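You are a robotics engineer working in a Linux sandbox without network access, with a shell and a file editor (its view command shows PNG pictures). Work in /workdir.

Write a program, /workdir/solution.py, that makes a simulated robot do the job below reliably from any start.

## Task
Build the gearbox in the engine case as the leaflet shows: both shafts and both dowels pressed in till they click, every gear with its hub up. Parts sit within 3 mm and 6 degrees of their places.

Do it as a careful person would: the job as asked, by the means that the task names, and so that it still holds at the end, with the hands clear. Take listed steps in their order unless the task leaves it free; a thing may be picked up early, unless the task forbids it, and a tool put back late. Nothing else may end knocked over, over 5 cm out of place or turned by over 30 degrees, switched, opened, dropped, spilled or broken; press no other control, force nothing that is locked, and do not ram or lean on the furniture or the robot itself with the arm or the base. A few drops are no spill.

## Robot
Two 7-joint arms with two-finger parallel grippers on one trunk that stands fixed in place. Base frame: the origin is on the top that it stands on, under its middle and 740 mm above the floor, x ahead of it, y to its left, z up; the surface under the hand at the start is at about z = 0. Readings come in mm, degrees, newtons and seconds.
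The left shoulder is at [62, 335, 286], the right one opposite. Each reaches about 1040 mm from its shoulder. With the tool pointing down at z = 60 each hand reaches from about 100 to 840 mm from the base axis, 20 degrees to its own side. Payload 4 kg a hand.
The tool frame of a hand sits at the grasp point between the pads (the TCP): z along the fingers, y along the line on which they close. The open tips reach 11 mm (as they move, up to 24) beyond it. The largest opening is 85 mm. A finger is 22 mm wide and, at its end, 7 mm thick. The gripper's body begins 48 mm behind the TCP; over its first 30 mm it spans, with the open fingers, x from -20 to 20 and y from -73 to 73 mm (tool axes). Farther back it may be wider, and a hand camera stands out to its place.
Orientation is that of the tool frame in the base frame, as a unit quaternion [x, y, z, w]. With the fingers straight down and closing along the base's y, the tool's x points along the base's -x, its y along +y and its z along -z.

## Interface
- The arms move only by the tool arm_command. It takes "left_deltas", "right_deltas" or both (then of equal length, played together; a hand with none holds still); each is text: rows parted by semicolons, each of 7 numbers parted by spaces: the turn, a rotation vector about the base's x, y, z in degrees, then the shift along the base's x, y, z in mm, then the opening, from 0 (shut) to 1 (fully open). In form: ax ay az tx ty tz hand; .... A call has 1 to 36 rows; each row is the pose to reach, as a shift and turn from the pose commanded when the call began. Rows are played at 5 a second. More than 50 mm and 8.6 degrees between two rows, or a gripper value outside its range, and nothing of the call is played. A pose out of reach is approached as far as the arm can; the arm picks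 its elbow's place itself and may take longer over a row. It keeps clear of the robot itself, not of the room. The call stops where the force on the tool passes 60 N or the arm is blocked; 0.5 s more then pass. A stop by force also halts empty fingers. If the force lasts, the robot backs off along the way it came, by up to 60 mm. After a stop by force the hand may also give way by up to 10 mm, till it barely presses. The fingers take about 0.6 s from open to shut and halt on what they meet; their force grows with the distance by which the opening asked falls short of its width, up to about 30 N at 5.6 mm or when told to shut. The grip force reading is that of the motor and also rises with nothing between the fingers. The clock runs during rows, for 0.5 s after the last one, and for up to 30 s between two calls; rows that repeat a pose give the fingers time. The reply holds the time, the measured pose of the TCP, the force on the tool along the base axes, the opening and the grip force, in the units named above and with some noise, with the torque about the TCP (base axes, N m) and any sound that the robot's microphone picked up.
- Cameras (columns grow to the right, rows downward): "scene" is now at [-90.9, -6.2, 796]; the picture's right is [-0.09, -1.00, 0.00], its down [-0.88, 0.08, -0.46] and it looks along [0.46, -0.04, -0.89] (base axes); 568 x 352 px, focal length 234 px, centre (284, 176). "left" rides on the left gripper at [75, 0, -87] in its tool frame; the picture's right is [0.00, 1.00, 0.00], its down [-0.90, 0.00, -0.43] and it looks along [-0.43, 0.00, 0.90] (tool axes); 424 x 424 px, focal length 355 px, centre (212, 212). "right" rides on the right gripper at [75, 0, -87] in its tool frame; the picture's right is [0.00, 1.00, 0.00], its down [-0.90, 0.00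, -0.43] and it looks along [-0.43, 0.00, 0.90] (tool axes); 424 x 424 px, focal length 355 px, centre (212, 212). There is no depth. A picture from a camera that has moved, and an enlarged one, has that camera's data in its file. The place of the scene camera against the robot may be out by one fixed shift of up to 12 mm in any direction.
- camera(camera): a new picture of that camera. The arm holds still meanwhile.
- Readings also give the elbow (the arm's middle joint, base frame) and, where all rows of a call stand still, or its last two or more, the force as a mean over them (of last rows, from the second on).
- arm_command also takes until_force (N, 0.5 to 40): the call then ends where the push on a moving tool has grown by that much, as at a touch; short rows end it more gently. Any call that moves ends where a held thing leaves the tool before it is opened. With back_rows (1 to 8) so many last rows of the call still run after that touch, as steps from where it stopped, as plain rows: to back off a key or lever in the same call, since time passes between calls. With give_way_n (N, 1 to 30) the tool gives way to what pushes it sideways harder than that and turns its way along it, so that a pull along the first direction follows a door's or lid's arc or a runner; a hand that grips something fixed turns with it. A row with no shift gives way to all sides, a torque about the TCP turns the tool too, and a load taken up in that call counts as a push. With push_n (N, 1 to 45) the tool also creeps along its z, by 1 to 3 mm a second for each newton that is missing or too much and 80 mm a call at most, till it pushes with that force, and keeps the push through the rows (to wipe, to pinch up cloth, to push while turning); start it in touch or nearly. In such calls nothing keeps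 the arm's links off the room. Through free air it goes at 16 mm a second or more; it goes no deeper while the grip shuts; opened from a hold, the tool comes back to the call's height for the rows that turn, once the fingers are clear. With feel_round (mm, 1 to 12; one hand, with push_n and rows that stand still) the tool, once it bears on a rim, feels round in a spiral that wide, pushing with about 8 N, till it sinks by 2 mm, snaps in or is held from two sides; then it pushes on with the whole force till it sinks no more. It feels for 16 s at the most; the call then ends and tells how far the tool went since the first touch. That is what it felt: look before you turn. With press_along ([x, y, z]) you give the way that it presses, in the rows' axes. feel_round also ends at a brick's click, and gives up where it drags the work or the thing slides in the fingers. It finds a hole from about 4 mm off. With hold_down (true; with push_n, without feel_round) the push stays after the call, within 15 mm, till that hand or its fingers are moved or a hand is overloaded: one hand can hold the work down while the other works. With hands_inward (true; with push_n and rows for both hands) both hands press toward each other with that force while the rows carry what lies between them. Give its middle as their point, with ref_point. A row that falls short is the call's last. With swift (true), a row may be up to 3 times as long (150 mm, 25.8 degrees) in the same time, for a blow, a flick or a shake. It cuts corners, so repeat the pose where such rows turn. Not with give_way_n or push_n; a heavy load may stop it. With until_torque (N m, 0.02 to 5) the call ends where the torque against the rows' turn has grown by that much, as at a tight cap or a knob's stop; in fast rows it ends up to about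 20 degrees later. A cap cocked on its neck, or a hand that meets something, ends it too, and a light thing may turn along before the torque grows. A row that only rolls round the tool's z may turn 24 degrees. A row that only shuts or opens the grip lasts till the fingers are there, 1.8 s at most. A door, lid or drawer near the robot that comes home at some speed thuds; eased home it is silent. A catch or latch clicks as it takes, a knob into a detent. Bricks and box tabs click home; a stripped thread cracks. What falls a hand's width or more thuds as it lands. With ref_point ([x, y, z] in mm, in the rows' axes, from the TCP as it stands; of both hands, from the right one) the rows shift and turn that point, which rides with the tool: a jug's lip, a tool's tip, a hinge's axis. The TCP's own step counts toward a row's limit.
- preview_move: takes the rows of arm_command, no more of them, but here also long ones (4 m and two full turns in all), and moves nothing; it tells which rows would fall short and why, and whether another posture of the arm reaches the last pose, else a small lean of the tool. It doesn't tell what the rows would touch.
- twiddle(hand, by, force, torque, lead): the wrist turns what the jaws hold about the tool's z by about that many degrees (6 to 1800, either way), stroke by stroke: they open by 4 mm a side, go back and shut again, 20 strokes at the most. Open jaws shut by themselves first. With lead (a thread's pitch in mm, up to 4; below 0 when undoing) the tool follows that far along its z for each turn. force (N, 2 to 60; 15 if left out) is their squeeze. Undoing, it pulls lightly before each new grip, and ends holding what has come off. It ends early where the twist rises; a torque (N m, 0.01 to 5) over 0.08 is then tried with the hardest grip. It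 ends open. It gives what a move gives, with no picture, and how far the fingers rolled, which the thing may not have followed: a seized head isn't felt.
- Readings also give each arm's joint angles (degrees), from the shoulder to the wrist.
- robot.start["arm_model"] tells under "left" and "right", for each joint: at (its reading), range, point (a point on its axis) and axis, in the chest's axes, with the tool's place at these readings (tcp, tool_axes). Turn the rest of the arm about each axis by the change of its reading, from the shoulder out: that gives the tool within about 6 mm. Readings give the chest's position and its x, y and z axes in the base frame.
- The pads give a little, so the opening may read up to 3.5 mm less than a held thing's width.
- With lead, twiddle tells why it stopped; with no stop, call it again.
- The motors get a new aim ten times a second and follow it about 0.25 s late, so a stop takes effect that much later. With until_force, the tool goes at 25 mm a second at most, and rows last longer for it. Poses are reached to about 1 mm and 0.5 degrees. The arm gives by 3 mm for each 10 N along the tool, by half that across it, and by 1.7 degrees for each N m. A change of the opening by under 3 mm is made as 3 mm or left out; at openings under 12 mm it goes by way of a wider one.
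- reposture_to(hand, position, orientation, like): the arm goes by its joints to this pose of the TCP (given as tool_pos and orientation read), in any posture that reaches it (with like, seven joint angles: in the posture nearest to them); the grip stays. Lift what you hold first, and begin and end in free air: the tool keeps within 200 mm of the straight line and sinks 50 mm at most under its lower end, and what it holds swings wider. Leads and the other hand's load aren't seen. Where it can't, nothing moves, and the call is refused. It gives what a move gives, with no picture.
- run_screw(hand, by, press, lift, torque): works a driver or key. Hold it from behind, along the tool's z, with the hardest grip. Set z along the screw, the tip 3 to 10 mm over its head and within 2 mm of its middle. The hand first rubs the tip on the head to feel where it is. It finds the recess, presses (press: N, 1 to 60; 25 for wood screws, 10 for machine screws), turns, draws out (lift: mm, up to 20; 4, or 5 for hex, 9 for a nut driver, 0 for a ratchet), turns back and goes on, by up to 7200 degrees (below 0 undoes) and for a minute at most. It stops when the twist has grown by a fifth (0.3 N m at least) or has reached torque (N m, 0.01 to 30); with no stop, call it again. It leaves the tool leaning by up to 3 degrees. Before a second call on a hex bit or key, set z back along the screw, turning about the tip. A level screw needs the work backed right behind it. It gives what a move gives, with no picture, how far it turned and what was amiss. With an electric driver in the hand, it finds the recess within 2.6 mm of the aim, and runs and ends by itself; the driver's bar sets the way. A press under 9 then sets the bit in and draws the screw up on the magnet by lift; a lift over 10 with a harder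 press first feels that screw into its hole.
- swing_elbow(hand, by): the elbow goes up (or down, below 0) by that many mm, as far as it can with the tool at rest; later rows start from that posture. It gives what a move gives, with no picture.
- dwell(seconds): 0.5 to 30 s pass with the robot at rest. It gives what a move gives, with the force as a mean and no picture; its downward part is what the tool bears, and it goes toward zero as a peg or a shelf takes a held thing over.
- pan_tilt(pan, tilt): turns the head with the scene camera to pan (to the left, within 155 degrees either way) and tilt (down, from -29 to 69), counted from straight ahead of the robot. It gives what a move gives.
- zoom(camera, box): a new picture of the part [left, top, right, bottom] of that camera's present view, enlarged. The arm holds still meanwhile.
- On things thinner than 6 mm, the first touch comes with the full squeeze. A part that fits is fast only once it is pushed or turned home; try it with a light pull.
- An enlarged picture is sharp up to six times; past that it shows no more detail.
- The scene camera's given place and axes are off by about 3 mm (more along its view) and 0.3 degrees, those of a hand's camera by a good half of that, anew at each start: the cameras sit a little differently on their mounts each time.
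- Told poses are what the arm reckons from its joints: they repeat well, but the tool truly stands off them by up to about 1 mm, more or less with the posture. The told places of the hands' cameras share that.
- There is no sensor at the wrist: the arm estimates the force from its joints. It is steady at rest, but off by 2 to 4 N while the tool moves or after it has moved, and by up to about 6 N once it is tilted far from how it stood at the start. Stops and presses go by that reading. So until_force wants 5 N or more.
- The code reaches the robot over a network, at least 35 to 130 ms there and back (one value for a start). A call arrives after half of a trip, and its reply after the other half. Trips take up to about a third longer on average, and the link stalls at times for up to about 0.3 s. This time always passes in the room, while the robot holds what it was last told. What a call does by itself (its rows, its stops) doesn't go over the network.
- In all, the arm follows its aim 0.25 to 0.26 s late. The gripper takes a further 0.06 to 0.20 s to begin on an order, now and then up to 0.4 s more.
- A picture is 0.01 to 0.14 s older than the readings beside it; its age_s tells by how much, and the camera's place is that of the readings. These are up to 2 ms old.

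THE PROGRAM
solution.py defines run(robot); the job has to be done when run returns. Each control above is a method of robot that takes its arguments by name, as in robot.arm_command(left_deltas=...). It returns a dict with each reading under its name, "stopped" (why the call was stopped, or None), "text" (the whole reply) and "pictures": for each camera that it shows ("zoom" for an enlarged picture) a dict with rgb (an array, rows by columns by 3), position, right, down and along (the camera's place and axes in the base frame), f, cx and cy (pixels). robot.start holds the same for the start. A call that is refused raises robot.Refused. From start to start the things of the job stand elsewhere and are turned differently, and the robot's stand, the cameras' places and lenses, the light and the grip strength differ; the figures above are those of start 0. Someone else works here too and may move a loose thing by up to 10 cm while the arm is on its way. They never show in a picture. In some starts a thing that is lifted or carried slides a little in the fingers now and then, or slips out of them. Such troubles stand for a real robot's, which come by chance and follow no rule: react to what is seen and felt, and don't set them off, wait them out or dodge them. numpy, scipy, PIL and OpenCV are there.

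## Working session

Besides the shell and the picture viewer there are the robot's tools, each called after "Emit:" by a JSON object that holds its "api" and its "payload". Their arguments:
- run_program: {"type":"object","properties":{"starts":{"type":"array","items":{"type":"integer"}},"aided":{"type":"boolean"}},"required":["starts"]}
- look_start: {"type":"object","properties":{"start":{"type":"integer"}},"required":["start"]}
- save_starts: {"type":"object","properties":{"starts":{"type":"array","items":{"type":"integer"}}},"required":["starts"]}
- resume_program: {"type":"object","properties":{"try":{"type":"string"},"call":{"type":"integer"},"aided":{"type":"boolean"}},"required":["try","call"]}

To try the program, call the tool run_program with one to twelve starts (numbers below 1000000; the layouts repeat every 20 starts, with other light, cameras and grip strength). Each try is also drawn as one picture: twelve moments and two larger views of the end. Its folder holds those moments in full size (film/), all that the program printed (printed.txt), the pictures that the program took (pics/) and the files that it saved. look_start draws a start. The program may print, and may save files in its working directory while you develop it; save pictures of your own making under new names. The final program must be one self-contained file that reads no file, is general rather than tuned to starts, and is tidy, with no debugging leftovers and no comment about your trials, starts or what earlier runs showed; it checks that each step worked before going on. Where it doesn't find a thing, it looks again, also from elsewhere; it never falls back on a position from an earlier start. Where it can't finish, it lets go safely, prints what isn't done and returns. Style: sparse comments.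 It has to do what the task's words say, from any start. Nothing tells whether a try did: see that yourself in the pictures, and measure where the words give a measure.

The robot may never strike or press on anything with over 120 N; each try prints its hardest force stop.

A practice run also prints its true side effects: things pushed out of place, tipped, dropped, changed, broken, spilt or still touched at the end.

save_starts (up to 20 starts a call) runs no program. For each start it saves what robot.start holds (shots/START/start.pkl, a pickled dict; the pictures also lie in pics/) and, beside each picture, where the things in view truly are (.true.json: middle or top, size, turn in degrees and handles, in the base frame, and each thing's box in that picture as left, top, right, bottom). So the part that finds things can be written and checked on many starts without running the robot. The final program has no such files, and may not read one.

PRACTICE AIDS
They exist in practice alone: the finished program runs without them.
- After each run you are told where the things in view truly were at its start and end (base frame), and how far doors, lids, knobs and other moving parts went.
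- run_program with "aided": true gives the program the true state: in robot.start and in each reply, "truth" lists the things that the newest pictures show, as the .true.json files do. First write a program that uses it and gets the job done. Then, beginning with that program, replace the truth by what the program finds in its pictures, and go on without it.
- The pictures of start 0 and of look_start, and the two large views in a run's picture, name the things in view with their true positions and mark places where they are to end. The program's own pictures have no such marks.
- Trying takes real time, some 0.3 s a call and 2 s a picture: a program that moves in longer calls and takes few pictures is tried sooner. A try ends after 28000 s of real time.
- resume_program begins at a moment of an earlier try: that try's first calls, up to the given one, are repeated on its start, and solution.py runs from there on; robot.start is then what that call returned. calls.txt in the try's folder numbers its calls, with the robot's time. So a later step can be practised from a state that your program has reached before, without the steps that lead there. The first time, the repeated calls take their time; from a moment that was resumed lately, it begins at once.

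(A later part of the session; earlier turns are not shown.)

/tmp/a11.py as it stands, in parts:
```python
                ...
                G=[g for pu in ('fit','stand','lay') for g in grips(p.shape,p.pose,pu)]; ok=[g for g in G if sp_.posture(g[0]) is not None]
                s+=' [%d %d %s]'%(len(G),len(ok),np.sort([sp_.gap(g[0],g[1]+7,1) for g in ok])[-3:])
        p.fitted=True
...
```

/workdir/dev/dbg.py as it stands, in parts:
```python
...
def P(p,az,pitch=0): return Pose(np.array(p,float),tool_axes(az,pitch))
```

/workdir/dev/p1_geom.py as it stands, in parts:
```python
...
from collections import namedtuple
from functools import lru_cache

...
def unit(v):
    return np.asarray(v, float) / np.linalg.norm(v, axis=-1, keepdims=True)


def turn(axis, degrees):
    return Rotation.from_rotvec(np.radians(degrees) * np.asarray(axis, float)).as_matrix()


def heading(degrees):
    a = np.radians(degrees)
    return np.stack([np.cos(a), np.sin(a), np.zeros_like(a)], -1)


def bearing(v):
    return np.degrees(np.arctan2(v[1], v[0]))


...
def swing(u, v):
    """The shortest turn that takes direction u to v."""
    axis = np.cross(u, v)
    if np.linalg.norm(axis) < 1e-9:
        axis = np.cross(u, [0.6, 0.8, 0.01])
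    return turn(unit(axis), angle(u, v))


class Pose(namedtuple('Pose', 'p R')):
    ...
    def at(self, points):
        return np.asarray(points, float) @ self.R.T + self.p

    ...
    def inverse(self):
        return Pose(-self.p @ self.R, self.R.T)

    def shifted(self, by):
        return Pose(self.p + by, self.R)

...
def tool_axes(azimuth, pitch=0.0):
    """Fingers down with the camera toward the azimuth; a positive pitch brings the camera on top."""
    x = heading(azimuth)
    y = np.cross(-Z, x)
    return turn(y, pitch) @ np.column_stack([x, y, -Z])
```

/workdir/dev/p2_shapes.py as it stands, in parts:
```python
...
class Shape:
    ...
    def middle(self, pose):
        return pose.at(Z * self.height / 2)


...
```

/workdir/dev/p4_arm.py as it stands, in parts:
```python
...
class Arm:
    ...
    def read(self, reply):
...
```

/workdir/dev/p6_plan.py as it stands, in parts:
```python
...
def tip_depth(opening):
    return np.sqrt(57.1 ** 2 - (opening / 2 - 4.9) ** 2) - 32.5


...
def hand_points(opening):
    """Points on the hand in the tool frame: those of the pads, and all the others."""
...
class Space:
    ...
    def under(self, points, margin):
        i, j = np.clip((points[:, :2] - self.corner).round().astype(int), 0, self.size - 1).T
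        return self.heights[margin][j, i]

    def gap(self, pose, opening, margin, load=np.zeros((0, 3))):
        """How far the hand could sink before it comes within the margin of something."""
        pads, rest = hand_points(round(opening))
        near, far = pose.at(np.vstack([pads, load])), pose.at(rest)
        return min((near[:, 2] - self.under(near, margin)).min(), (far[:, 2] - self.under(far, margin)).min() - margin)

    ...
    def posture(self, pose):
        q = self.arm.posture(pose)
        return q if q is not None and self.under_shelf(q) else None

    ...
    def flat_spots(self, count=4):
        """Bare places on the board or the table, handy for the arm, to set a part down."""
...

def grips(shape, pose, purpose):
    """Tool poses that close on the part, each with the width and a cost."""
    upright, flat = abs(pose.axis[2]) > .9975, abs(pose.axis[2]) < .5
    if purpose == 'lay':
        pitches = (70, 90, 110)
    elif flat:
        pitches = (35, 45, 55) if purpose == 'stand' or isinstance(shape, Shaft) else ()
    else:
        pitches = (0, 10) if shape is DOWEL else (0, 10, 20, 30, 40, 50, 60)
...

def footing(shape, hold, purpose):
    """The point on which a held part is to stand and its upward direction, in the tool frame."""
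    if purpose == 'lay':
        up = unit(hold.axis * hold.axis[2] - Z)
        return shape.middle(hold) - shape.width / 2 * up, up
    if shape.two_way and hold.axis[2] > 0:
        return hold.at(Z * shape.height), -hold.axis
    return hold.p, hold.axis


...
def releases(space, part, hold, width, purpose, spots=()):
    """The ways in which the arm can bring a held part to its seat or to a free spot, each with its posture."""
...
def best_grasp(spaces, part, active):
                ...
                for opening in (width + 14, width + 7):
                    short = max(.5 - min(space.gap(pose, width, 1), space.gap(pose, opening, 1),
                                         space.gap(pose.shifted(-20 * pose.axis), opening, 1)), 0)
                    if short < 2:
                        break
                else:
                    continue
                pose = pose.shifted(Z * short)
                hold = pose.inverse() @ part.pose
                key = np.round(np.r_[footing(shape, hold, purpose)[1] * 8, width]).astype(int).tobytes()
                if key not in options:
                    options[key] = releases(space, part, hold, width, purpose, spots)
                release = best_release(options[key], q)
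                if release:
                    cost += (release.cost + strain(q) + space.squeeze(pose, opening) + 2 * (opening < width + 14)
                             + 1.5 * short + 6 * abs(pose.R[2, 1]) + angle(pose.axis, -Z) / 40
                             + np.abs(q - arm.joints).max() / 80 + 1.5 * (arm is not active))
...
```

```bash
cd /workdir; python3 - <<'E'
s=open('/workdir/dev/p6_plan.py').read()
a=s.index("def grips("); b=s.index("def footing(")
s=s[:a]+'''def pad_pose(frame, spin, pitch, corner, low, width):
    """Tool pose with the pads' lowest corner at a given height over the frame's origin and so far to the side."""
    R = tool_axes(spin, pitch)
    across, along = 11 * np.cos(np.radians(pitch)), 11 * np.sin(np.radians(abs(pitch)))
    tips = np.copysign(1, pitch) * (corner + across) * heading(spin) + (low + along) * Z
    return frame @ Pose(tips - tip_depth(width) * R[:, 2], R)


def grips(shape, pose, purpose):
    """Tool poses that close on the part, each with the width and a cost."""
    width = shape.width
    if purpose == 'lay':
        frame = Pose(shape.middle(pose), turn(Z, bearing(pose.axis)))
        ways = [(0, width), (180, width)] + [(90, shape.height), (270, shape.height)] * (shape is DOWEL)
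        for (spin, span), pitch, corner, roll in product(ways, (0, -20, 20), (-11, -5, -17), (0, -12, 12)):
            if pitch == 0 or corner == -5:
                rolled = frame @ Pose(np.zeros(3), turn(heading(spin), roll))
                cost = .1 * abs(pitch) + .2 * abs(corner + 11) + 3 * (span != width)
                yield pad_pose(rolled, spin, pitch, corner, max(.9 - width / 2, -6), span), span, cost
        return
    ends = [(pose.p, pose.axis), (pose.at(Z * shape.height), -pose.axis)][:1 + shape.two_way]
    for foot, axis in [end for end in ends if end[1][2] > -.5]:
        frame = Pose(foot, np.eye(3) if axis[2] > .9975 else swing(Z, axis) @ turn(Z, bearing(axis)))
        if axis[2] > .5:
            for size in (0, 10) if shape is DOWEL else (0, 10, 20, 30, 40, 50, 60):
                for pitch, spin in product({size, -size}, range(0, 360, 15)):
                    corner = -11 * max(1 - size / 35, .3)
                    yield pad_pose(frame, spin, pitch, corner, shape.grip_level, width), width, .12 * size
        elif purpose == 'stand' or isinstance(shape, Shaft):
            for size, side, roll in product((35, 45, 55), (1, -1), (0, -12, 12)):
                corner = min(width / 2 - .9 - 22 * np.cos(np.radians(size)), -3)
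                low = 1.5 if shape.two_way else shape.grip_level
                yield pad_pose(frame, 90 - 90 * side + roll, side * size, corner, low, width), width, .1 * abs(size - 45)


'''+s[b:]
open('/workdir/dev/p6_plan.py','w').write(s)
E
sed -i 's/^from functools import lru_cache/from functools import lru_cache\nfrom itertools import product/' dev/p1_geom.py
python3 - <<'E'
s=open('/tmp/a11.py').read()
s=s.replace("                s+=' [%d","""                for g in ok[::25]: print(sp_.arm.side,g[0].axis,g[2],sp_.gap(g[0],g[1],1),sp_.gap(g[0].shifted(-20*g[0].axis),g[1]+7,1),sp_.posture(g[0].shifted(60*Z-20*g[0].axis)),len(releases(sp_,p,g[0].inverse()@p.pose,g[1],'fit')))
                s+=' [%d""")
open('/tmp/a11.py','w').write(s)
E
python3 /tmp/a11.py 20 23 26 | grep -v ^left
```

```text
right [ 0.59  0.55 -0.59] 1.0 -19.284861438538115 -21.650659555201884 [ 39.65  43.02   0.   133.62   4.01 -50.39  -0.29] 0
right [ 0.25  0.24 -0.94] 3.2 0.41700916184523606 5.550928274787921 [41.   36.81  0.   98.88 -2.06 24.34  4.21] 0
right [ 0.15  0.14 -0.98] 4.2 -8.844663827633958 2.3082587757939947 [ 40.54  40.27   0.    89.11  -0.98  38.64 -86.36] 0
20 9s  r1/2 r1/4 l40/14 l1/7 r1/8 l1/7 r10/10 r1/5 r50/11 r12/7 NONE[492.  52.   5.][ 0.73  0.69 -0.02] [96 86 [-1.89 -1.88  1.25]] [96 60 [-3.06 -1.89 -1.89]] rl2/15E
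right [-0.12 -0.12 -0.98] 1.2 1.3624800693710313 21.599664642628866 [  -0.47   12.99    0.    136.85   11.65   37.79 -144.23] 0
right [-0.13 -0.48 -0.87] 3.5999999999999996 1.3610021837363036 19.1572836284241 [ 25.43  22.34   0.   134.66  30.87  47.89  23.63] 0
right [-0.38 -0.66 -0.64] 6.0 -3.5633977513476047 1.2385895867678585 [ 28.6   41.26   0.   117.24  25.31  68.99  11.8 ] 0
right [-0.61  0.61 -0.5 ] 7.199999999999999 -102.22427838410927 -100.72427838410925 [-31.22  54.14   0.    95.81 -11.9   89.33  -6.85] 1
right [-0.48 -0.13 -0.87] 3.5999999999999996 1.3610021837363036 19.1572836284241 [  0.12  29.66   0.   118.08   8.39  61.68   8.96] 0
right [-0.77  0.   -0.64] 6.0 -3.5633977513476047 9.292354442383182 [-5.18 47.05  0.   99.71  4.   83.14  2.86] 0
right [ 0.22  0.84 -0.5 ] 7.199999999999999 -132.81275091101827 -1825.3120755209154 [-68.54  47.48   0.   122.99 -33.77  67.81  -6.11] 0
23 8s  r0/2 r1/4 r0/6 l10/7 l0/7 l1/4 r40/10 l40/12 l0/5 NONE[ 271. -373.   13.][-0.03  0.06  1.  ] [654 208 [-885.64 -885.64 -885.64]] [654 169 [1.9 1.9 1.9]] rs45/12 --
26 7s  r0/2 r10/4 l40/12 -- -- l0/4 r30/10 r20/7 l0/4 r2/6 rs45/8 rl0/11E
```

```bash
cd /workdir; python3 - <<'E'
s=open('/workdir/dev/p6_plan.py').read()
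s=s.replace("def footing(",'''def squared(shape, hold):
    """How a part comes to lie between the pads: they centre it and turn it into their plane."""
    axis = unit(hold.axis * ([1, 0, 1] if abs(hold.axis[1]) < .7 else Y))
    return Pose(shape.middle(hold) * [1, 0, 1] - axis * shape.height / 2, swing(hold.axis, axis) @ hold.R)


def footing(''').replace("hold = pose.inverse() @ part.pose","hold = squared(shape, pose.inverse() @ part.pose)")
open('/workdir/dev/p6_plan.py','w').write(s)
s=open('/tmp/a11.py').read()
a=s.index("                for g in ok[::25]"); b=s.index("                s+=' [%d")
s=s[:a]+"""                for g in [g for g in ok if g[0].axis[2]<-.999]:
                    pads,rest=hand_points(round(g[1]+7)); P=g[0].at(np.vstack([pads,rest])); d=P[:,2]-sp_.under(P,1); k=d.argmin(); print(sp_.arm.side,g[1:],P[k],d[k],np.vstack([pads,rest])[k])
"""+s[b:]
open('/tmp/a11.py','w').write(s)
E
python3 /tmp/a11.py 20 23 25 | grep -v ^left
```

```text
right (10.0, 0.0) [480.41  64.04   8.59] -5.9027452839644745 [-11.   -17.17  17.15]
right (10.0, 1.2000000000000002) [589.54 120.45 102.74] -7.198805835146146 [101.  17. -77.]
right (10.0, 1.2000000000000002) [480.42  55.31   1.25] -13.236078617297807 [-11.   -10.83  24.49]
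right (22.0, 3.0) [480.43  55.55   1.63] -12.863565949948317 [ 11.   -16.83  23.79]
right (22.0, 4.2) [479.88  59.51   1.63] -12.863565949948317 [  8.25 -14.5   23.79]
right (22.0, 4.2) [481.17  47.99   1.63] -12.863565949948317 [ 11.   -21.5   23.79]
right (22.0, 3.0) [480.43  55.55   1.63] -12.863565949948317 [-11.    16.83  23.79]
right (22.0, 4.2) [481.17  47.99   1.63] -12.863565949948317 [-11.    21.5   23.79]
right (22.0, 4.2) [477.99  61.51   1.63] -12.863565949948317 [-11.    14.5   23.79]
20 9s  r1/2 r1/4 l40/14 l1/7 r1/8 l1/7 r10/10 r1/5 r50/11 r2/8 NONE[492.  52.   5.][ 0.73  0.69 -0.02] [96 86 [-1.89 -1.88  1.25]] [96 60 [-3.06 -1.89 -1.89]] rl2/13E
23 6s  r0/2 r1/4 r0/6 l10/7 l0/7 l1/4 r40/10 l40/12 l0/5 r13/8 rs45/12 --
25 8s  r0/2 r11/4 r0/7 l1/5 r0/6 r1/5 r60/22 r40/13 l10/6 r22/9 ls55/17n rs55/10
```

```bash
cd /workdir; python3 - <<'E'
s=open('/workdir/dev/p6_plan.py').read()
a=s.index("        for (spin, span), pitch, corner, roll in product"); b=s.index("        return\n    ends")
s=s[:a]+'''        sets = [(0, -11), (0, -5), (0, -17), *product((-15, 15), (-7, -2))]
        for (spin, span), (pitch, corner), roll in product(ways, sets, (0, -12, 12)):
            rolled = frame @ Pose(np.zeros(3), turn(heading(spin), roll))
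            cost = .1 * abs(pitch) + .2 * abs(corner + 11) + 3 * (span != width)
            yield pad_pose(rolled, spin, pitch, corner, max(.9 - width / 2, -6), span), span, cost
'''+s[b:]
open('/workdir/dev/p6_plan.py','w').write(s)
E
python3 /tmp/a11.py 20 | head -30
```

```text
left (10.0, 0.0) [480.41  64.04   8.59] -5.9027452839644745 [-11.   -17.17  17.15]
left (10.0, 1.2000000000000002) [589.54 120.45 102.74] -7.198805835146146 [101.  17. -77.]
left (10.0, 1.2000000000000002) [480.42  55.31   1.25] -13.236078617297807 [-11.   -10.83  24.49]
left (10.0, 0.0) [480.41  64.04   8.59] -5.9027452839644745 [11.   17.17 17.15]
left (10.0, 1.2000000000000002) [480.42  55.31   1.25] -13.236078617297807 [11.   10.83 24.49]
left (10.0, 1.2000000000000002) [506.69  77.02   1.25] 1.254169109142623 [-11.     8.5   24.49]
left (22.0, 3.0) [480.43  55.55   1.63] -12.863565949948317 [-11.    16.83  23.79]
left (22.0, 4.2) [481.17  47.99   1.63] -12.863565949948317 [-11.    21.5   23.79]
left (22.0, 4.2) [477.99  61.51   1.63] -12.863565949948317 [-11.    14.5   23.79]
right (10.0, 0.0) [480.41  64.04   8.59] -5.9027452839644745 [-11.   -17.17  17.15]
right (10.0, 1.2000000000000002) [589.54 120.45 102.74] -7.198805835146146 [101.  17. -77.]
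right (10.0, 1.2000000000000002) [480.42  55.31   1.25] -13.236078617297807 [-11.   -10.83  24.49]
right (22.0, 3.0) [480.43  55.55   1.63] -12.863565949948317 [ 11.   -16.83  23.79]
right (22.0, 4.2) [479.88  59.51   1.63] -12.863565949948317 [  8.25 -14.5   23.79]
right (22.0, 4.2) [481.17  47.99   1.63] -12.863565949948317 [ 11.   -21.5   23.79]
right (22.0, 3.0) [480.43  55.55   1.63] -12.863565949948317 [-11.    16.83  23.79]
right (22.0, 4.2) [481.17  47.99   1.63] -12.863565949948317 [-11.    21.5   23.79]
right (22.0, 4.2) [477.99  61.51   1.63] -12.863565949948317 [-11.    14.5   23.79]
20 10s  r1/2 r1/4 l40/14 l1/7 r1/8 l1/7 r10/10 r1/5 r50/11 r2/8 NONE[492.  52.   5.][ 0.73  0.69 -0.02] [120 108 [1.25 1.25 1.25]] [120 80 [-1.89 -1.89  1.25]] rl2/12E
```

```bash
cd /workdir; python3 - <<'E'
s=open('/tmp/a11.py').read()
a=s.index("                for g in [g for g in ok if"); b=s.index("                s+=' [%d")
s=s[:a]+"""                print(sp_.flat_spots())
                for g in [g for g in ok if sp_.gap(g[0],g[1]+7,1)>-1]:
                    h=squared(p.shape,g[0].inverse()@p.pose); print(sp_.arm.side,g[1:],sp_.gap(g[0],g[1],1),sp_.gap(g[0].shifted(-20*g[0].axis),g[1]+7,1),footing(p.shape,h,'lay'),len(releases(sp_,p,h,g[1],'lay',sp_.flat_spots())))
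"""+s[b:]
open('/tmp/a11.py','w').write(s)
E
python3 /tmp/a11.py 20 | head -30
```

```text
[array([349.87, 219.99,  12.  ]), array([409.88, 200.02,  12.  ]), array([309.89, 179.98,  12.  ]), array([ 330.1 , -240.01,   12.  ])]
left (10.0, 3.3) 1.140658561649964 14.737828393260944 (array([-9.41, -0.  , 25.96]), array([ 0.28, -0.  , -0.96])) 0
left (10.0, 1.2000000000000002) 1.140658561649964 21.25416910914262 (array([ 6.11,  0.  , 25.5 ]), array([-0.02,  0.  , -1.  ])) 0
left (10.0, 3.3) 1.140658561649964 14.737828393260944 (array([ 9.41,  0.  , 25.96]), array([-0.28,  0.  , -0.96])) 0
[array([369.87, 220.  ,  12.  ]), array([309.88, 199.97,  12.  ]), array([409.89, 180.02,  12.  ]), array([ 330.11, -260.01,   12.  ])]
right (10.0, 3.3) 1.140658561649964 14.737828393260944 (array([-9.41, -0.  , 25.96]), array([ 0.28, -0.  , -0.96])) 0
20 13s  r1/2 r1/4 l40/14 l1/7 r1/8 l1/7 r10/10 r1/5 r50/11 r2/8 NONE[492.  52.   5.][ 0.73  0.69 -0.02] [120 108 [1.25 1.25 1.25]] [120 80 [-1.89 -1.89  1.25]] rl2/12E
```

```bash
cd /workdir; ls; ls dev; wc -l dev/*.py; cat dev/p1_geom.py dev/p2_shapes.py
```

```text
__pycache__
dev
layouts.txt
pics
runs
shots
solution.py
start0
base.py
dbg.py
kin.py
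meas.py
mont.py
p1_geom.py
p2_shapes.py
p3_vision.py
p4_arm.py
p5_bench.py
p6_plan.py
vt.py
   33 dev/base.py
    8 dev/dbg.py
   97 dev/kin.py
   46 dev/meas.py
   13 dev/mont.py
   73 dev/p1_geom.py
  216 dev/p2_shapes.py
  176 dev/p3_vision.py
   99 dev/p4_arm.py
  170 dev/p5_bench.py
  247 dev/p6_plan.py
   29 dev/vt.py
 1207 total
"""Builds the gearbox of the leaflet: two shafts, seven gears, a bush and two dowels."""
from collections import namedtuple
from functools import lru_cache
from itertools import product

import cv2
import numpy as np
from scipy.ndimage import map_coordinates
from scipy.spatial.transform import Rotation

X, Y, Z = np.eye(3)


class Trouble(Exception):
    """A step did not work; the caller may try it again."""


def unit(v):
    return np.asarray(v, float) / np.linalg.norm(v, axis=-1, keepdims=True)


def turn(axis, degrees):
    return Rotation.from_rotvec(np.radians(degrees) * np.asarray(axis, float)).as_matrix()


def heading(degrees):
    a = np.radians(degrees)
    return np.stack([np.cos(a), np.sin(a), np.zeros_like(a)], -1)


def bearing(v):
    return np.degrees(np.arctan2(v[1], v[0]))


def angle(u, v):
    return np.degrees(np.arccos(np.clip(unit(u) @ unit(v), -1, 1)))


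def swing(u, v):
    """The shortest turn that takes direction u to v."""
    axis = np.cross(u, v)
    if np.linalg.norm(axis) < 1e-9:
        axis = np.cross(u, [0.6, 0.8, 0.01])
    return turn(unit(axis), angle(u, v))


class Pose(namedtuple('Pose', 'p R')):
    def __matmul__(self, other):
        return Pose(self.at(other.p), self.R @ other.R)

    def at(self, points):
        return np.asarray(points, float) @ self.R.T + self.p

    def local(self, points):
        return (np.asarray(points, float) - self.p) @ self.R

    def inverse(self):
        return Pose(-self.p @ self.R, self.R.T)

    def shifted(self, by):
        return Pose(self.p + by, self.R)

    @property
    def axis(self):
        return self.R[:, 2]


def tool_axes(azimuth, pitch=0.0):
    """Fingers down with the camera toward the azimuth; a positive pitch brings the camera on top."""
    x = heading(azimuth)
    y = np.cross(-Z, x)
    return turn(y, pitch) @ np.column_stack([x, y, -Z])



# ---------------------------------------------------------------- shapes
# A contour is an array of rows: a point on an edge, then the direction of that edge.

def ring(radius, z, centre=(0, 0), count=48, facing=None):
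    out = heading(np.arange(count) * 360 / count)
    if facing is not None:
        out = out[out @ facing > 0]
    return np.hstack([out * radius + [*centre, z], np.cross(Z, out)])


def strokes(corners, spacing):
    rows = []
    for a, b in zip(corners[:-1], corners[1:]):
        a, b = np.array(a, float), np.array(b, float)
        count = int(np.linalg.norm(b - a) / spacing) + 1
        rows += [np.r_[a + (b - a) * (k + .5) / count, unit(b - a)] for k in range(count)]
    return np.array(rows)


def sides(radius, low, high, eye, spacing=1.0):
    """The two lines along which a cylinder round the z axis stands out when seen from the eye."""
    away = np.degrees(np.arccos(min(radius / max(np.hypot(*eye[:2]), 1e-6), 1)))
    z = np.arange(low + spacing / 2, high, spacing)[:, None] * Z
    points = np.vstack([z + radius * heading(bearing(eye) + s * away) for s in (-1, 1)])
    return np.hstack([points, np.tile(Z, (len(points), 1))])


def cylinder(radius, *levels, centre=(0, 0), count=24):
    return np.vstack([ring(radius, z, centre, count)[:, :3] for z in levels])


def block(x, y, z, spacing=1e4):
    """Points on the faces of a box; by default just its corners."""
    grid = np.stack(np.meshgrid(*(np.linspace(a, b, int((b - a) / spacing) + 2) for a, b in (x, y, z))), -1)
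    face = np.ones(grid.shape[:3], bool)
    face[1:-1, 1:-1, 1:-1] = False
    return grid[face]


def tilts(step, most):
    rings = [(t, d) for t in np.arange(step, most + 1, step)
             for d in np.linspace(0, 360, round(6.3 * t / step), endpoint=False)]
    return [np.eye(3)] + [turn(heading(d), t) for t, d in rings]


def lying(step, span):
    return [turn(Z, a) @ turn(Y, 90) for a in range(0, span, step)]


class Shape:
    """Lengths are in mm. A part's origin is the middle of its foot and its z axis runs up through it."""
    spins = (0,)
    two_way = False
    least_seen = .6

    def sketch(self, eye):
        return self.contour(eye)

    def trust(self, eye):
        return 1.0

    def middle(self, pose):
        return pose.at(Z * self.height / 2)


class Gear(Shape):
    height, face, module = 16.0, 10.0, 1.775
    grip_level = 1.0

    def __init__(self, teeth):
        pitch = teeth * self.module / 2
        self.radius, self.width = pitch + 1.65, 2 * pitch - 1.2
        self.spins = np.arange(10) * 36 / teeth
        flank = [(-2.2, .33), (0, .25), (1.65, .10)]
        tooth = strokes([(pitch + r) * heading(s * w * 360 / teeth) for s in (-1, 1) for r, w in flank[::-s]], 1.3)
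        self.teeth = np.vstack([(tooth.reshape(-1, 3) @ turn(Z, k * 360 / teeth).T).reshape(-1, 6)
                                for k in range(teeth)])
        self.band = ring(pitch, 0, count=144)
        self.band[:, 3:] = unit(self.band[:, :3])
        self.hub = np.vstack([ring(9.15, self.height, count=72), ring(12, self.height, count=4 * teeth)])
        self.bore = ring(8.9, 0, count=120)
        self.hull = np.vstack([cylinder(pitch, 0, self.face), cylinder(12.4, self.height)])

    def outline(self, rim, eye):
        if eye[2] < 0:
            return np.vstack([rim, self.bore])
        rim = rim + [0, 0, self.face, 0, 0, 0]
        sight = rim[:, :3] + (eye - rim[:, :3]) * (self.height - self.face) / max(eye[2] - self.face, 1)
        return np.vstack([rim[np.hypot(*sight[:, :2].T) > 12.6], self.hub])

    def contour(self, eye):
        return self.outline(self.teeth, eye)

    def sketch(self, eye):
        return self.outline(self.band, eye)

    def trust(self, eye):
        """The flat side has no edge of its own that the hub side lacks, so it has to fit clearly better."""
        return .85 if eye[2] < 0 else 1.0

    def attitudes(self, fine):
        return [tilts(9, 45), [R @ turn(X, 180) for R in tilts(10, 30)]] if fine else [tilts(13, 26)]


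class Tube(Shape):
    two_way = True

    def __init__(self, radius, bore, height, chamfer, grip_level):
        self.radius, self.bore, self.height, self.chamfer = radius, bore, height, chamfer
        self.width, self.grip_level = 2 * radius, grip_level
        self.hull = cylinder(radius, 0, height)

    def contour(self, eye):
        r, h, c = self.radius, self.height, self.chamfer
        near, far = (h, 0) if eye[2] > h / 2 else (0, h)
        toward = eye * [1, 1, 0]
        steep = abs(eye[2] - h / 2) / np.linalg.norm(eye - h / 2 * Z)
        rows = [sides(r, c, h - c, eye, .7)[:None if steep < .9 else 0]]
        if steep > .25:
            rows += [ring(self.bore, near), ring(r - c, near)]
        else:
            rows += [ring(r - c, near, facing=toward)]
        if steep < .97:
            inset = min(c * (1 - steep) * 1.5, c)
            rows += [ring(r - inset, far + np.sign(near - far) * (c - inset), facing=toward)]
        return np.vstack(rows)

    def attitudes(self, fine):
        lean = 0 if self.height > self.width else 45 if fine else 30
        return [tilts(9 if fine else 15, lean), lying(10 if fine else 15, 180)]


class Shaft(Shape):
    height, radius, width = 110.0, 8.2, 16.4
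    grip_level = 44.0

    def __init__(self, collar, step):
        self.collar, self.step = collar, step
        self.hull = np.vstack([cylinder(self.radius, 0, 40, 75, self.height, count=12), cylinder(10, collar)])

    def contour(self, eye):
        toward = unit(eye * [1, 1, 0] + 1e-6)
        rows = [sides(self.radius, self.collar + 5, self.step - 2, eye, 1.5),
                sides(6, self.step + 6, self.height - 2, eye),
                ring(10, self.collar, facing=toward), ring(self.radius, self.collar, facing=toward),
                ring(6.5, self.step, facing=toward)]
        return np.vstack(rows + [ring(4.5, self.height)] * int(eye[2] > self.height))

    def attitudes(self, fine):
        return [[np.eye(3)], lying(4, 360)] if fine else [lying(6, 360)]


class Outline(Shape):
    least_seen = .25

    def __init__(self, *rows):
        self.rows = np.vstack(rows)
        self.height = self.rows[:, 2].max()

    def contour(self, eye):
        return self.rows


# The case: origin under the main bearing, x toward the counter bearing.
CASE_FLOOR, DECK, BOSS_TOP, FLANGE = 4.0, 18.5, 24.6, 26.0
CRANK_BEARING, MAIN_BEARING, COUNTER_BEARING = (-73.7, 0), (0, 0), (41.7, 0)
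BOSSES = (-108.2, -34.2), (74.6, 42.4)
LUGS = (-73.7, 61.5), (-1.6, 60.2), (90.5, -6), (66.6, -61.2), (-11.6, -71), (-73.6, -63), (-133.9, 11.6)
CASE_WALL = np.array([(-132, 0), (-128, 23), (-115, 42), (-96, 54), (-74, 58), (67, 56), (83, 50), (89, 34), (89, -36),
                      (83, -52), (67, -58), (-12, -68), (-74, -60), (-96, -55), (-115, -43), (-128, -23), (-132, 0)])
CASE = Outline(*(ring(r, DECK, MAIN_BEARING) for r in (6.4, 8.8, 12.4, 17.7)),
               *(ring(r, DECK, COUNTER_BEARING) for r in (7.9, 10.3, 13.9, 19.2)),
               *(ring(r, DECK - 1.3, CRANK_BEARING, 64) for r in (11.2, 15.1, 22.3, 26.1, 31.3)),
               *(ring(r, BOSS_TOP, boss) for boss in BOSSES for r in (5.4, 9.8)),
               *(ring(7.2, FLANGE, lug, 32) for lug in LUGS))
CASE_POSTS = [cylinder(31.5, CASE_FLOOR, DECK, centre=CRANK_BEARING),
              *(cylinder(19, CASE_FLOOR, DECK, centre=place) for place in (MAIN_BEARING, COUNTER_BEARING)),
              *(cylinder(10, CASE_FLOOR, BOSS_TOP, centre=boss) for boss in BOSSES)]
CASE_HULL = np.vstack([cylinder(8, 0, FLANGE, centre=corner, count=8) for corner in (*LUGS, *CASE_WALL)])

# The parts board, with its mat and the rack for the shafts: origin on the table under its middle.
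BOARD_BLOCK = block((-350, 350), (-130, 130), (0, 12))
MAT_BLOCK = block((-130, 130), (-114, 66), (12, 14))
RACK_BLOCK = block((161, 279), (70, 110), (12, 30))
RACK_FLOOR = 16.0
RACK_HOLES = (190, 90, RACK_FLOOR), (250, 90, RACK_FLOOR)
BOARD = Outline(strokes([(-350, -130, 12), (350, -130, 12), (350, 130, 12), (-350, 130, 12), (-350, -130, 12)], 3))

# The leaflet leans back from its foot line, the x axis.
LEAFLET_SLOPE, LEAFLET_TOP = np.tan(np.radians(30)), 270
LEAFLET_SHEET = np.array([(x, z * LEAFLET_SLOPE - 2, z) for x in (-214, 214) for z in (0, LEAFLET_TOP)])
LEAFLET = Outline(strokes([(-210, 30, 52), (-210, 0, 0), (210, 0, 0), (210, 30, 52)], 3))

# The edges of the open fingers' pads as a hand camera sees them, in the tool frame.
PADS = Outline(*(strokes(np.array(edge) * [1, side, 1], .6) for side in (-1, 1) for edge in (
    [(10.55, 44.45, -25), (10.55, 44.45, 7.7)], [(10.55, 49.6, -25), (10.55, 49.6, 7.7)],
    [(10.55, 45, 8.2), (10.55, 49, 8.2)], [(10.55, 45, -25.85), (10.55, 49, -25.85)],
    [(-5, 42.6, 10.9), (5, 42.6, 10.9)])))

MAIN_SHAFT, COUNTERSHAFT = Shaft(32, 79), Shaft(16, 94)
SILVER = [Gear(teeth) for teeth in (35, 30, 26, 22)]
BLACK = [Gear(teeth) for teeth in (17, 21, 25)]
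BUSH = Tube(11.9, 8.55, 11.0, .3, grip_level=1.0)
DOWEL = Tube(5.0, 3.2, 22.0, .9, grip_level=14.0)

# The leaflet's steps: each part, its seat in the case and the height of its foot there.
STEPS = [('black main shaft', MAIN_SHAFT, MAIN_BEARING, 6), ('silver countershaft', COUNTERSHAFT, COUNTER_BEARING, 6),
         ('largest silver gear', SILVER[0], COUNTER_BEARING, 22),
         ('large silver gear', SILVER[1], COUNTER_BEARING, 38), ('small black gear', BLACK[0], MAIN_BEARING, 38),
         ('small silver gear', SILVER[2], COUNTER_BEARING, 54), ('middle black gear', BLACK[1], MAIN_BEARING, 54),
         ('smallest silver gear', SILVER[3], COUNTER_BEARING, 70), ('large black gear', BLACK[2], MAIN_BEARING, 70),
         ('bronze bush', BUSH, COUNTER_BEARING, 86),
         ('first dowel', DOWEL, BOSSES[0], 14), ('second dowel', DOWEL, BOSSES[1], 14)]
SHAFT_TOP = 116.0
```

```bash
cd /workdir; cat dev/p3_vision.py dev/p4_arm.py
```

```text
# ---------------------------------------------------------------- vision

Fit = namedtuple('Fit', 'score pose')
FAINT = .07


class Picture:
    def __init__(self, rgb, pose, f, centre):
        self.rgb, self.pose, self.f, self.centre = rgb.astype(np.float32), pose, f, np.array(centre, float)
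        self.mask = np.ones(rgb.shape[:2], np.float32)
        self.slopes = {}

    @classmethod
    def of(cls, shot, shift=0):
        pose = Pose(shot['position'] + shift, np.column_stack([shot['right'], shot['down'], shot['along']]))
        return cls(shot['rgb'], pose, shot['f'], (shot['cx'] - .5, shot['cy'] - .5))

    def project(self, points):
        local = self.pose.local(points)
        return self.centre + self.f * local[..., :2] / local[..., 2:]

    def ray(self, pixel):
        return self.pose.R @ np.r_[(np.asarray(pixel) - self.centre) / self.f, 1]

    def lift(self, pixel, z):
        ray = self.ray(pixel)
        return self.pose.p + ray * (z - self.pose.p[2]) / ray[2]

    def density(self, point):
        return self.f / self.pose.local(point)[2]

    def hide(self, points):
        """Leaves the part of the picture that a convex body covers out of all matching."""
        ahead = points[self.pose.local(points)[:, 2] > 10]
        if len(ahead) > 2:
            cv2.fillConvexPoly(self.mask, cv2.convexHull(self.project(ahead).round().astype(np.int32)), 0)

    def shows(self, pixels):
        return sample(self.mask, pixels) > .99

    def colour(self, points):
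        u, v = self.project(points).T
        return np.stack([map_coordinates(self.rgb[..., c], [v, u], order=1, mode='nearest') for c in range(3)], -1)

    def warped(self, point, along, density, half):
        """The same view, turned to look along a direction and cut to +-half mm round a point."""
        R = swing(self.pose.axis, along) @ self.pose.R if along[2] > -.999 else np.array([-Y, -X, -Z]).T
        local = (point - self.pose.p) @ R
        size = np.ceil(np.broadcast_to(half, 2) * density).astype(int)
        f = density * local[2]
        centre = size - f * local[:2] / local[2]
        source = np.array([[self.f, 0, self.centre[0]], [0, self.f, self.centre[1]], [0, 0, 1]])
        target = np.array([[f, 0, centre[0]], [0, f, centre[1]], [0, 0, 1]])
        shrink = self.density(point) / density
        rgb = cv2.GaussianBlur(self.rgb, (0, 0), .4 * shrink) if shrink > 1.5 else self.rgb
        warp = source @ self.pose.R.T @ R @ np.linalg.inv(target), tuple(2 * size + 1)
        rgb = cv2.warpPerspective(rgb, *warp, None, cv2.INTER_CUBIC | cv2.WARP_INVERSE_MAP, cv2.BORDER_REPLICATE)
        view = Picture(np.clip(rgb, 0, 255), Pose(self.pose.p, R), f, centre)
        view.mask = cv2.warpPerspective(self.mask, *warp, None, cv2.INTER_NEAREST | cv2.WARP_INVERSE_MAP)
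        return view

    def edges(self, blur):
        """Squared gradient of the log colours as complex numbers, so that light and dark sides count alike."""
        blur = max(round(blur * 2) / 2, .7)
        if blur not in self.slopes:
            smooth = cv2.GaussianBlur(np.log(self.rgb + 12), (0, 0), blur)
            slope = cv2.Scharr(smooth, -1, 1, 0) + 1j * cv2.Scharr(smooth, -1, 0, 1)
            self.slopes[blur] = ((slope * np.float32(np.hypot(blur, .8) / 13)) ** 2).mean(2)
        return self.slopes[blur]

    def directions(self, blur):
        edges = self.edges(blur)
        return edges * self.mask / (np.abs(edges) + FAINT ** 2)

    def trace(self, contour, pose):
        """Points of a contour in the base frame, their pixels and the normals there."""
        points = pose.at(contour[:, :3])
        pixels = self.project(points)
        ahead = self.project(points + .05 * contour[:, 3:] @ pose.R.T) - pixels
        return points, pixels, unit(ahead[:, ::-1] * [1, -1] + 1e-12)


def sample(field, pixels):
    return map_coordinates(field, [pixels[..., 1], pixels[..., 0]], order=1)


def doubled(normals):
    return (normals[:, 0] - 1j * normals[:, 1]) ** 2


def agreement(picture, shape, pose):
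    """How much of the shape's contour lies on edges of the picture: 0 for none, near 1 for all."""
    eye = pose.local(picture.pose.p)
    _, pixels, normals = picture.trace(shape.contour(eye), pose)
    seen = picture.shows(pixels)
    edges = sample(picture.edges(.2 * picture.density(pose.p)), pixels[seen])
    along = (edges * doubled(normals[seen])).real / (np.abs(edges) + FAINT ** 2)
    return shape.trust(eye) * along.sum() / max(seen.sum(), shape.least_seen * len(seen))


def sweep(view, shape, middle, turns, peaks=1, cell=1):
    """Slides the shape over the whole view in each attitude and lists the best places, best first."""
    field = cv2.GaussianBlur(view.directions(.7).view(np.float32).reshape(*view.rgb.shape[:2], 2), (0, 0), .7 * cell)
    field = np.ascontiguousarray(field[::cell, ::cell])
    found = []
    for R in turns:
        pose = Pose(middle - R[:, 2] * shape.height / 2, R)
        _, pixels, normals = view.trace(shape.sketch(pose.local(view.pose.p)), pose)
        corner = np.floor(pixels.min(0))
        cells = np.round((pixels - corner) / cell).astype(int)
        if (cells.max(0)[::-1] >= field.shape[:2]).any():
            continue
        stencil = np.zeros(cells.max(0)[::-1] + 1, np.complex64)
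        np.add.at(stencil, (cells[:, 1], cells[:, 0]), doubled(normals).conj() / len(cells))
        scores = cv2.matchTemplate(field, stencil.view(np.float32).reshape(*stencil.shape, 2), cv2.TM_CCORR)
        for _ in range(peaks):
            _, best, _, place = cv2.minMaxLoc(scores)
            shift = (cell * np.array(place) - corner) / view.density(middle)
            found.append(Fit(best, pose.shifted(view.pose.R[:, :2] @ shift)))
            cv2.circle(scores, place, 20 // cell, -1, -1)
    return sorted(found, key=lambda fit: -fit.score)


def distinct(fits, shape, spacing):
    kept = []
    for fit in fits:
        if all(np.linalg.norm(shape.middle(fit.pose) - shape.middle(k.pose)) > spacing for k in kept):
            kept.append(fit)
    return kept


def refine(picture, shape, pose, slack, reaches=(1.2, .6, .3)):
    """Draws the contour onto the nearest edges. The slack holds the doubt in x, y, z (mm) and their turns (deg)."""
    start = pose
    doubt = np.r_[slack[:3], np.radians(slack[3:])]
    for reach in np.repeat(reaches, 3):
        density = picture.density(pose.p)
        span = max(reach * density, 1.0)
        steps = np.linspace(-2, 2, 17)
        points, pixels, normals = picture.trace(shape.contour(pose.local(picture.pose.p)), pose)
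        across = pixels[:, None] + span * steps[:, None] * normals[:, None]
        edge = (sample(picture.edges(span / 3), across) * doubled(normals)[:, None]).real.clip(0)
        pull = (edge * np.exp(-steps ** 2)) ** 1.5 + 1e-12
        offset = pull @ steps / pull.sum(1)
        strength = edge.max(1)
        weight = picture.shows(pixels) * strength / (strength + FAINT ** 2) / (1 + (2 * offset) ** 2)
        local = picture.pose.local(points)
        push = np.c_[normals, -(normals * local[:, :2]).sum(1) / local[:, 2]] @ picture.pose.R.T
        push *= picture.f / local[:, 2:]
        J = np.hstack([push, np.cross(points - pose.p, push)])
        weight *= 400 / span ** 2 / len(weight)
        gone = np.r_[pose.p - start.p, Rotation.from_matrix(pose.R @ start.R.T).as_rotvec()]
        change = np.linalg.solve(J.T * weight @ J + np.diag(doubt ** -2),
                                 J.T * weight @ (1.3 * offset * span) - gone / doubt ** 2)
        pose = Pose(pose.p + change[:3], Rotation.from_rotvec(change[3:]).as_matrix() @ pose.R)
    return Fit(agreement(picture, shape, pose), pose)


def polish(picture, shape, pose, slack):
    """Refines a rough pose; a gear is first turned so that its teeth lie on those in the picture."""
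    for reaches in ((1.2, .8), (.8, .5, .3)):
        pose = max((Pose(pose.p, pose.R @ turn(Z, spin)) for spin in shape.spins),
                   key=lambda spun: agreement(picture, shape, spun))
        fit = refine(picture, shape, pose, slack, reaches)
        pose = fit.pose
    return fit


def find(picture, shape, middle, within, slack, attitudes=None):
    """The best fit of a part whose middle lies within so many mm of the line of sight to a point."""
    density = min(picture.density(middle), 2.0)
    view = picture.warped(middle, unit(middle - picture.pose.p), density,
                          np.hypot(shape.radius, shape.height / 2) * 1.15 + within)
    rough = [fit for turns in attitudes or shape.attitudes(fine=True) for fit in sweep(view, shape, middle, turns)[:2]]
    return max((polish(picture, shape, fit.pose, slack) for fit in rough), key=lambda fit: fit.score)

# ---------------------------------------------------------------- arms

UPPER_ARM, FOREARM, HAND = 420.8, 314.4, 309.5
OPENING = 85.0
LENS = Pose(np.array([75.0, 0, -87]), np.array([[0, 1, 0], [-.9015, 0, -.4327], [-.4327, 0, .9015]]).T)


class Slipped(Trouble):
    pass


class Arm:
    def __init__(self, robot, side):
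        self.robot, self.side = robot, side
        self.sign = 1 if side == 'left' else -1
        self.mirror = np.diag([1.0, self.sign, 1.0])
        joints = np.array(robot.start['arm_model'][side]['point']) + robot.start['chest position']
        self.shoulder = np.r_[joints[0, :2], joints[1, 2]]
        self.opening = OPENING
        self.lens_error = np.zeros(3)
        self.read(robot.start)
        self.aim = self.pose

    def read(self, reply):
        self.pose = Pose(np.array(reply[self.side + '_tool_pos'], float),
                         Rotation.from_quat(reply[self.side + '_orientation']).as_matrix())
        self.joints = np.array(reply[self.side + '_joint angles'])
        self.force = np.array(reply[self.side + '_ft_force'])
        self.width = reply[self.side + '_width']
        self.reply = reply
        return reply

    def posture(self, pose):
        """Elbow-up joint angles for a tool pose, or None if it lies too near a limit."""
        wrist = self.mirror @ (pose.p - HAND * pose.axis - self.shoulder)
        reach = np.linalg.norm(wrist)
        if not 256 < reach < 712:
            return None
        rise = np.arccos((UPPER_ARM ** 2 + reach ** 2 - FOREARM ** 2) / (2 * UPPER_ARM * reach))
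        lean = 90 - np.degrees(np.arcsin(wrist[2] / reach) + rise)
        bend = np.degrees(np.arccos((reach ** 2 - UPPER_ARM ** 2 - FOREARM ** 2) / (2 * UPPER_ARM * FOREARM)))
        forearm = turn(Z, bearing(wrist)) @ turn(Y, lean + bend)
        rest = forearm.T @ self.mirror @ pose.R @ self.mirror @ turn(Z, 180)
        twist = bearing(rest[:, 2])
        if abs(twist) > 125:
            twist -= np.copysign(180, twist)
        rest = turn(Z, -twist) @ rest
        tip = np.degrees(np.arctan2(rest[0, 2], rest[2, 2]))
        roll = np.degrees(np.arctan2(rest[1, 0], rest[1, 1]))
        if abs(tip) > 108 or abs(roll) > 160 or abs(bearing(wrist)) > 110:
            return None
        return np.array([-bearing(wrist), lean, 0, bend, twist, tip, roll])

    def forward(self, q):
        """Tool pose and elbow position of a posture."""
        upper = turn(Z, -q[0]) @ turn(Y, q[1])
        fore = upper @ turn(Z, q[2]) @ turn(Y, q[3])
        hand = fore @ turn(Z, q[4]) @ turn(Y, q[5]) @ turn(Z, q[6] + 180)
        elbow = self.shoulder + self.mirror @ upper[:, 2] * UPPER_ARM
        tcp = elbow + self.mirror @ (fore[:, 2] * FOREARM + hand[:, 2] * HAND)
        return Pose(tcp, self.mirror @ hand @ self.mirror), elbow

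    def play(self, poses, **options):
        """Sends the poses as rows and keeps track of the commanded pose."""
        for first in range(0, len(poses), 18 if not options else 36):
            part = poses[first:first + (18 if not options else 36)]
            rows = [np.r_[Rotation.from_matrix(pose.R @ self.aim.R.T).as_rotvec(degrees=True),
                          pose.p - self.aim.p, self.opening / OPENING] for pose in part]
            text = ';'.join(' '.join('%.4f' % v for v in row) for row in rows)
            reply = self.read(self.robot.arm_command(**{self.side + '_deltas': text}, **options))
            stopped = reply['stopped'] or ''
            arrived = np.linalg.norm(self.pose.p - part[-1].p) < 2.5 and not stopped
            self.aim = part[-1] if arrived and 'push_n' not in options else self.pose
            if not arrived:
                return False
        return True

    def line(self, goal, step=35.0):
        spin = Rotation.from_matrix(goal.R @ self.aim.R.T).as_rotvec()
        shift = goal.p - self.aim.p
        count = int(max(np.linalg.norm(shift) / step, np.degrees(np.linalg.norm(spin)) / 8)) + 1
        return [Pose(self.aim.p + t * shift, Rotation.from_rotvec(t * spin).as_matrix() @ self.aim.R)
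                for t in np.arange(1, count + 1) / count]

    def move(self, goal, step=35.0):
        if not self.play(self.line(goal, step) + [goal]):
            raise Trouble(f'{self.side} arm did not arrive: {self.reply["stopped"]}')

    def grip(self, opening):
        self.opening = min(opening, OPENING)
        self.play([self.aim] * 3)

    def settle(self, pose):
        """Takes the elbow-up posture for a pose by a move of the joints."""
        self.read(self.robot.reposture_to(
            hand=self.side, position=pose.p.tolist(), like=self.posture(pose).tolist(),
            orientation=Rotation.from_matrix(pose.R).as_quat().tolist()))
        self.aim = self.pose if self.reply['stopped'] else pose
```

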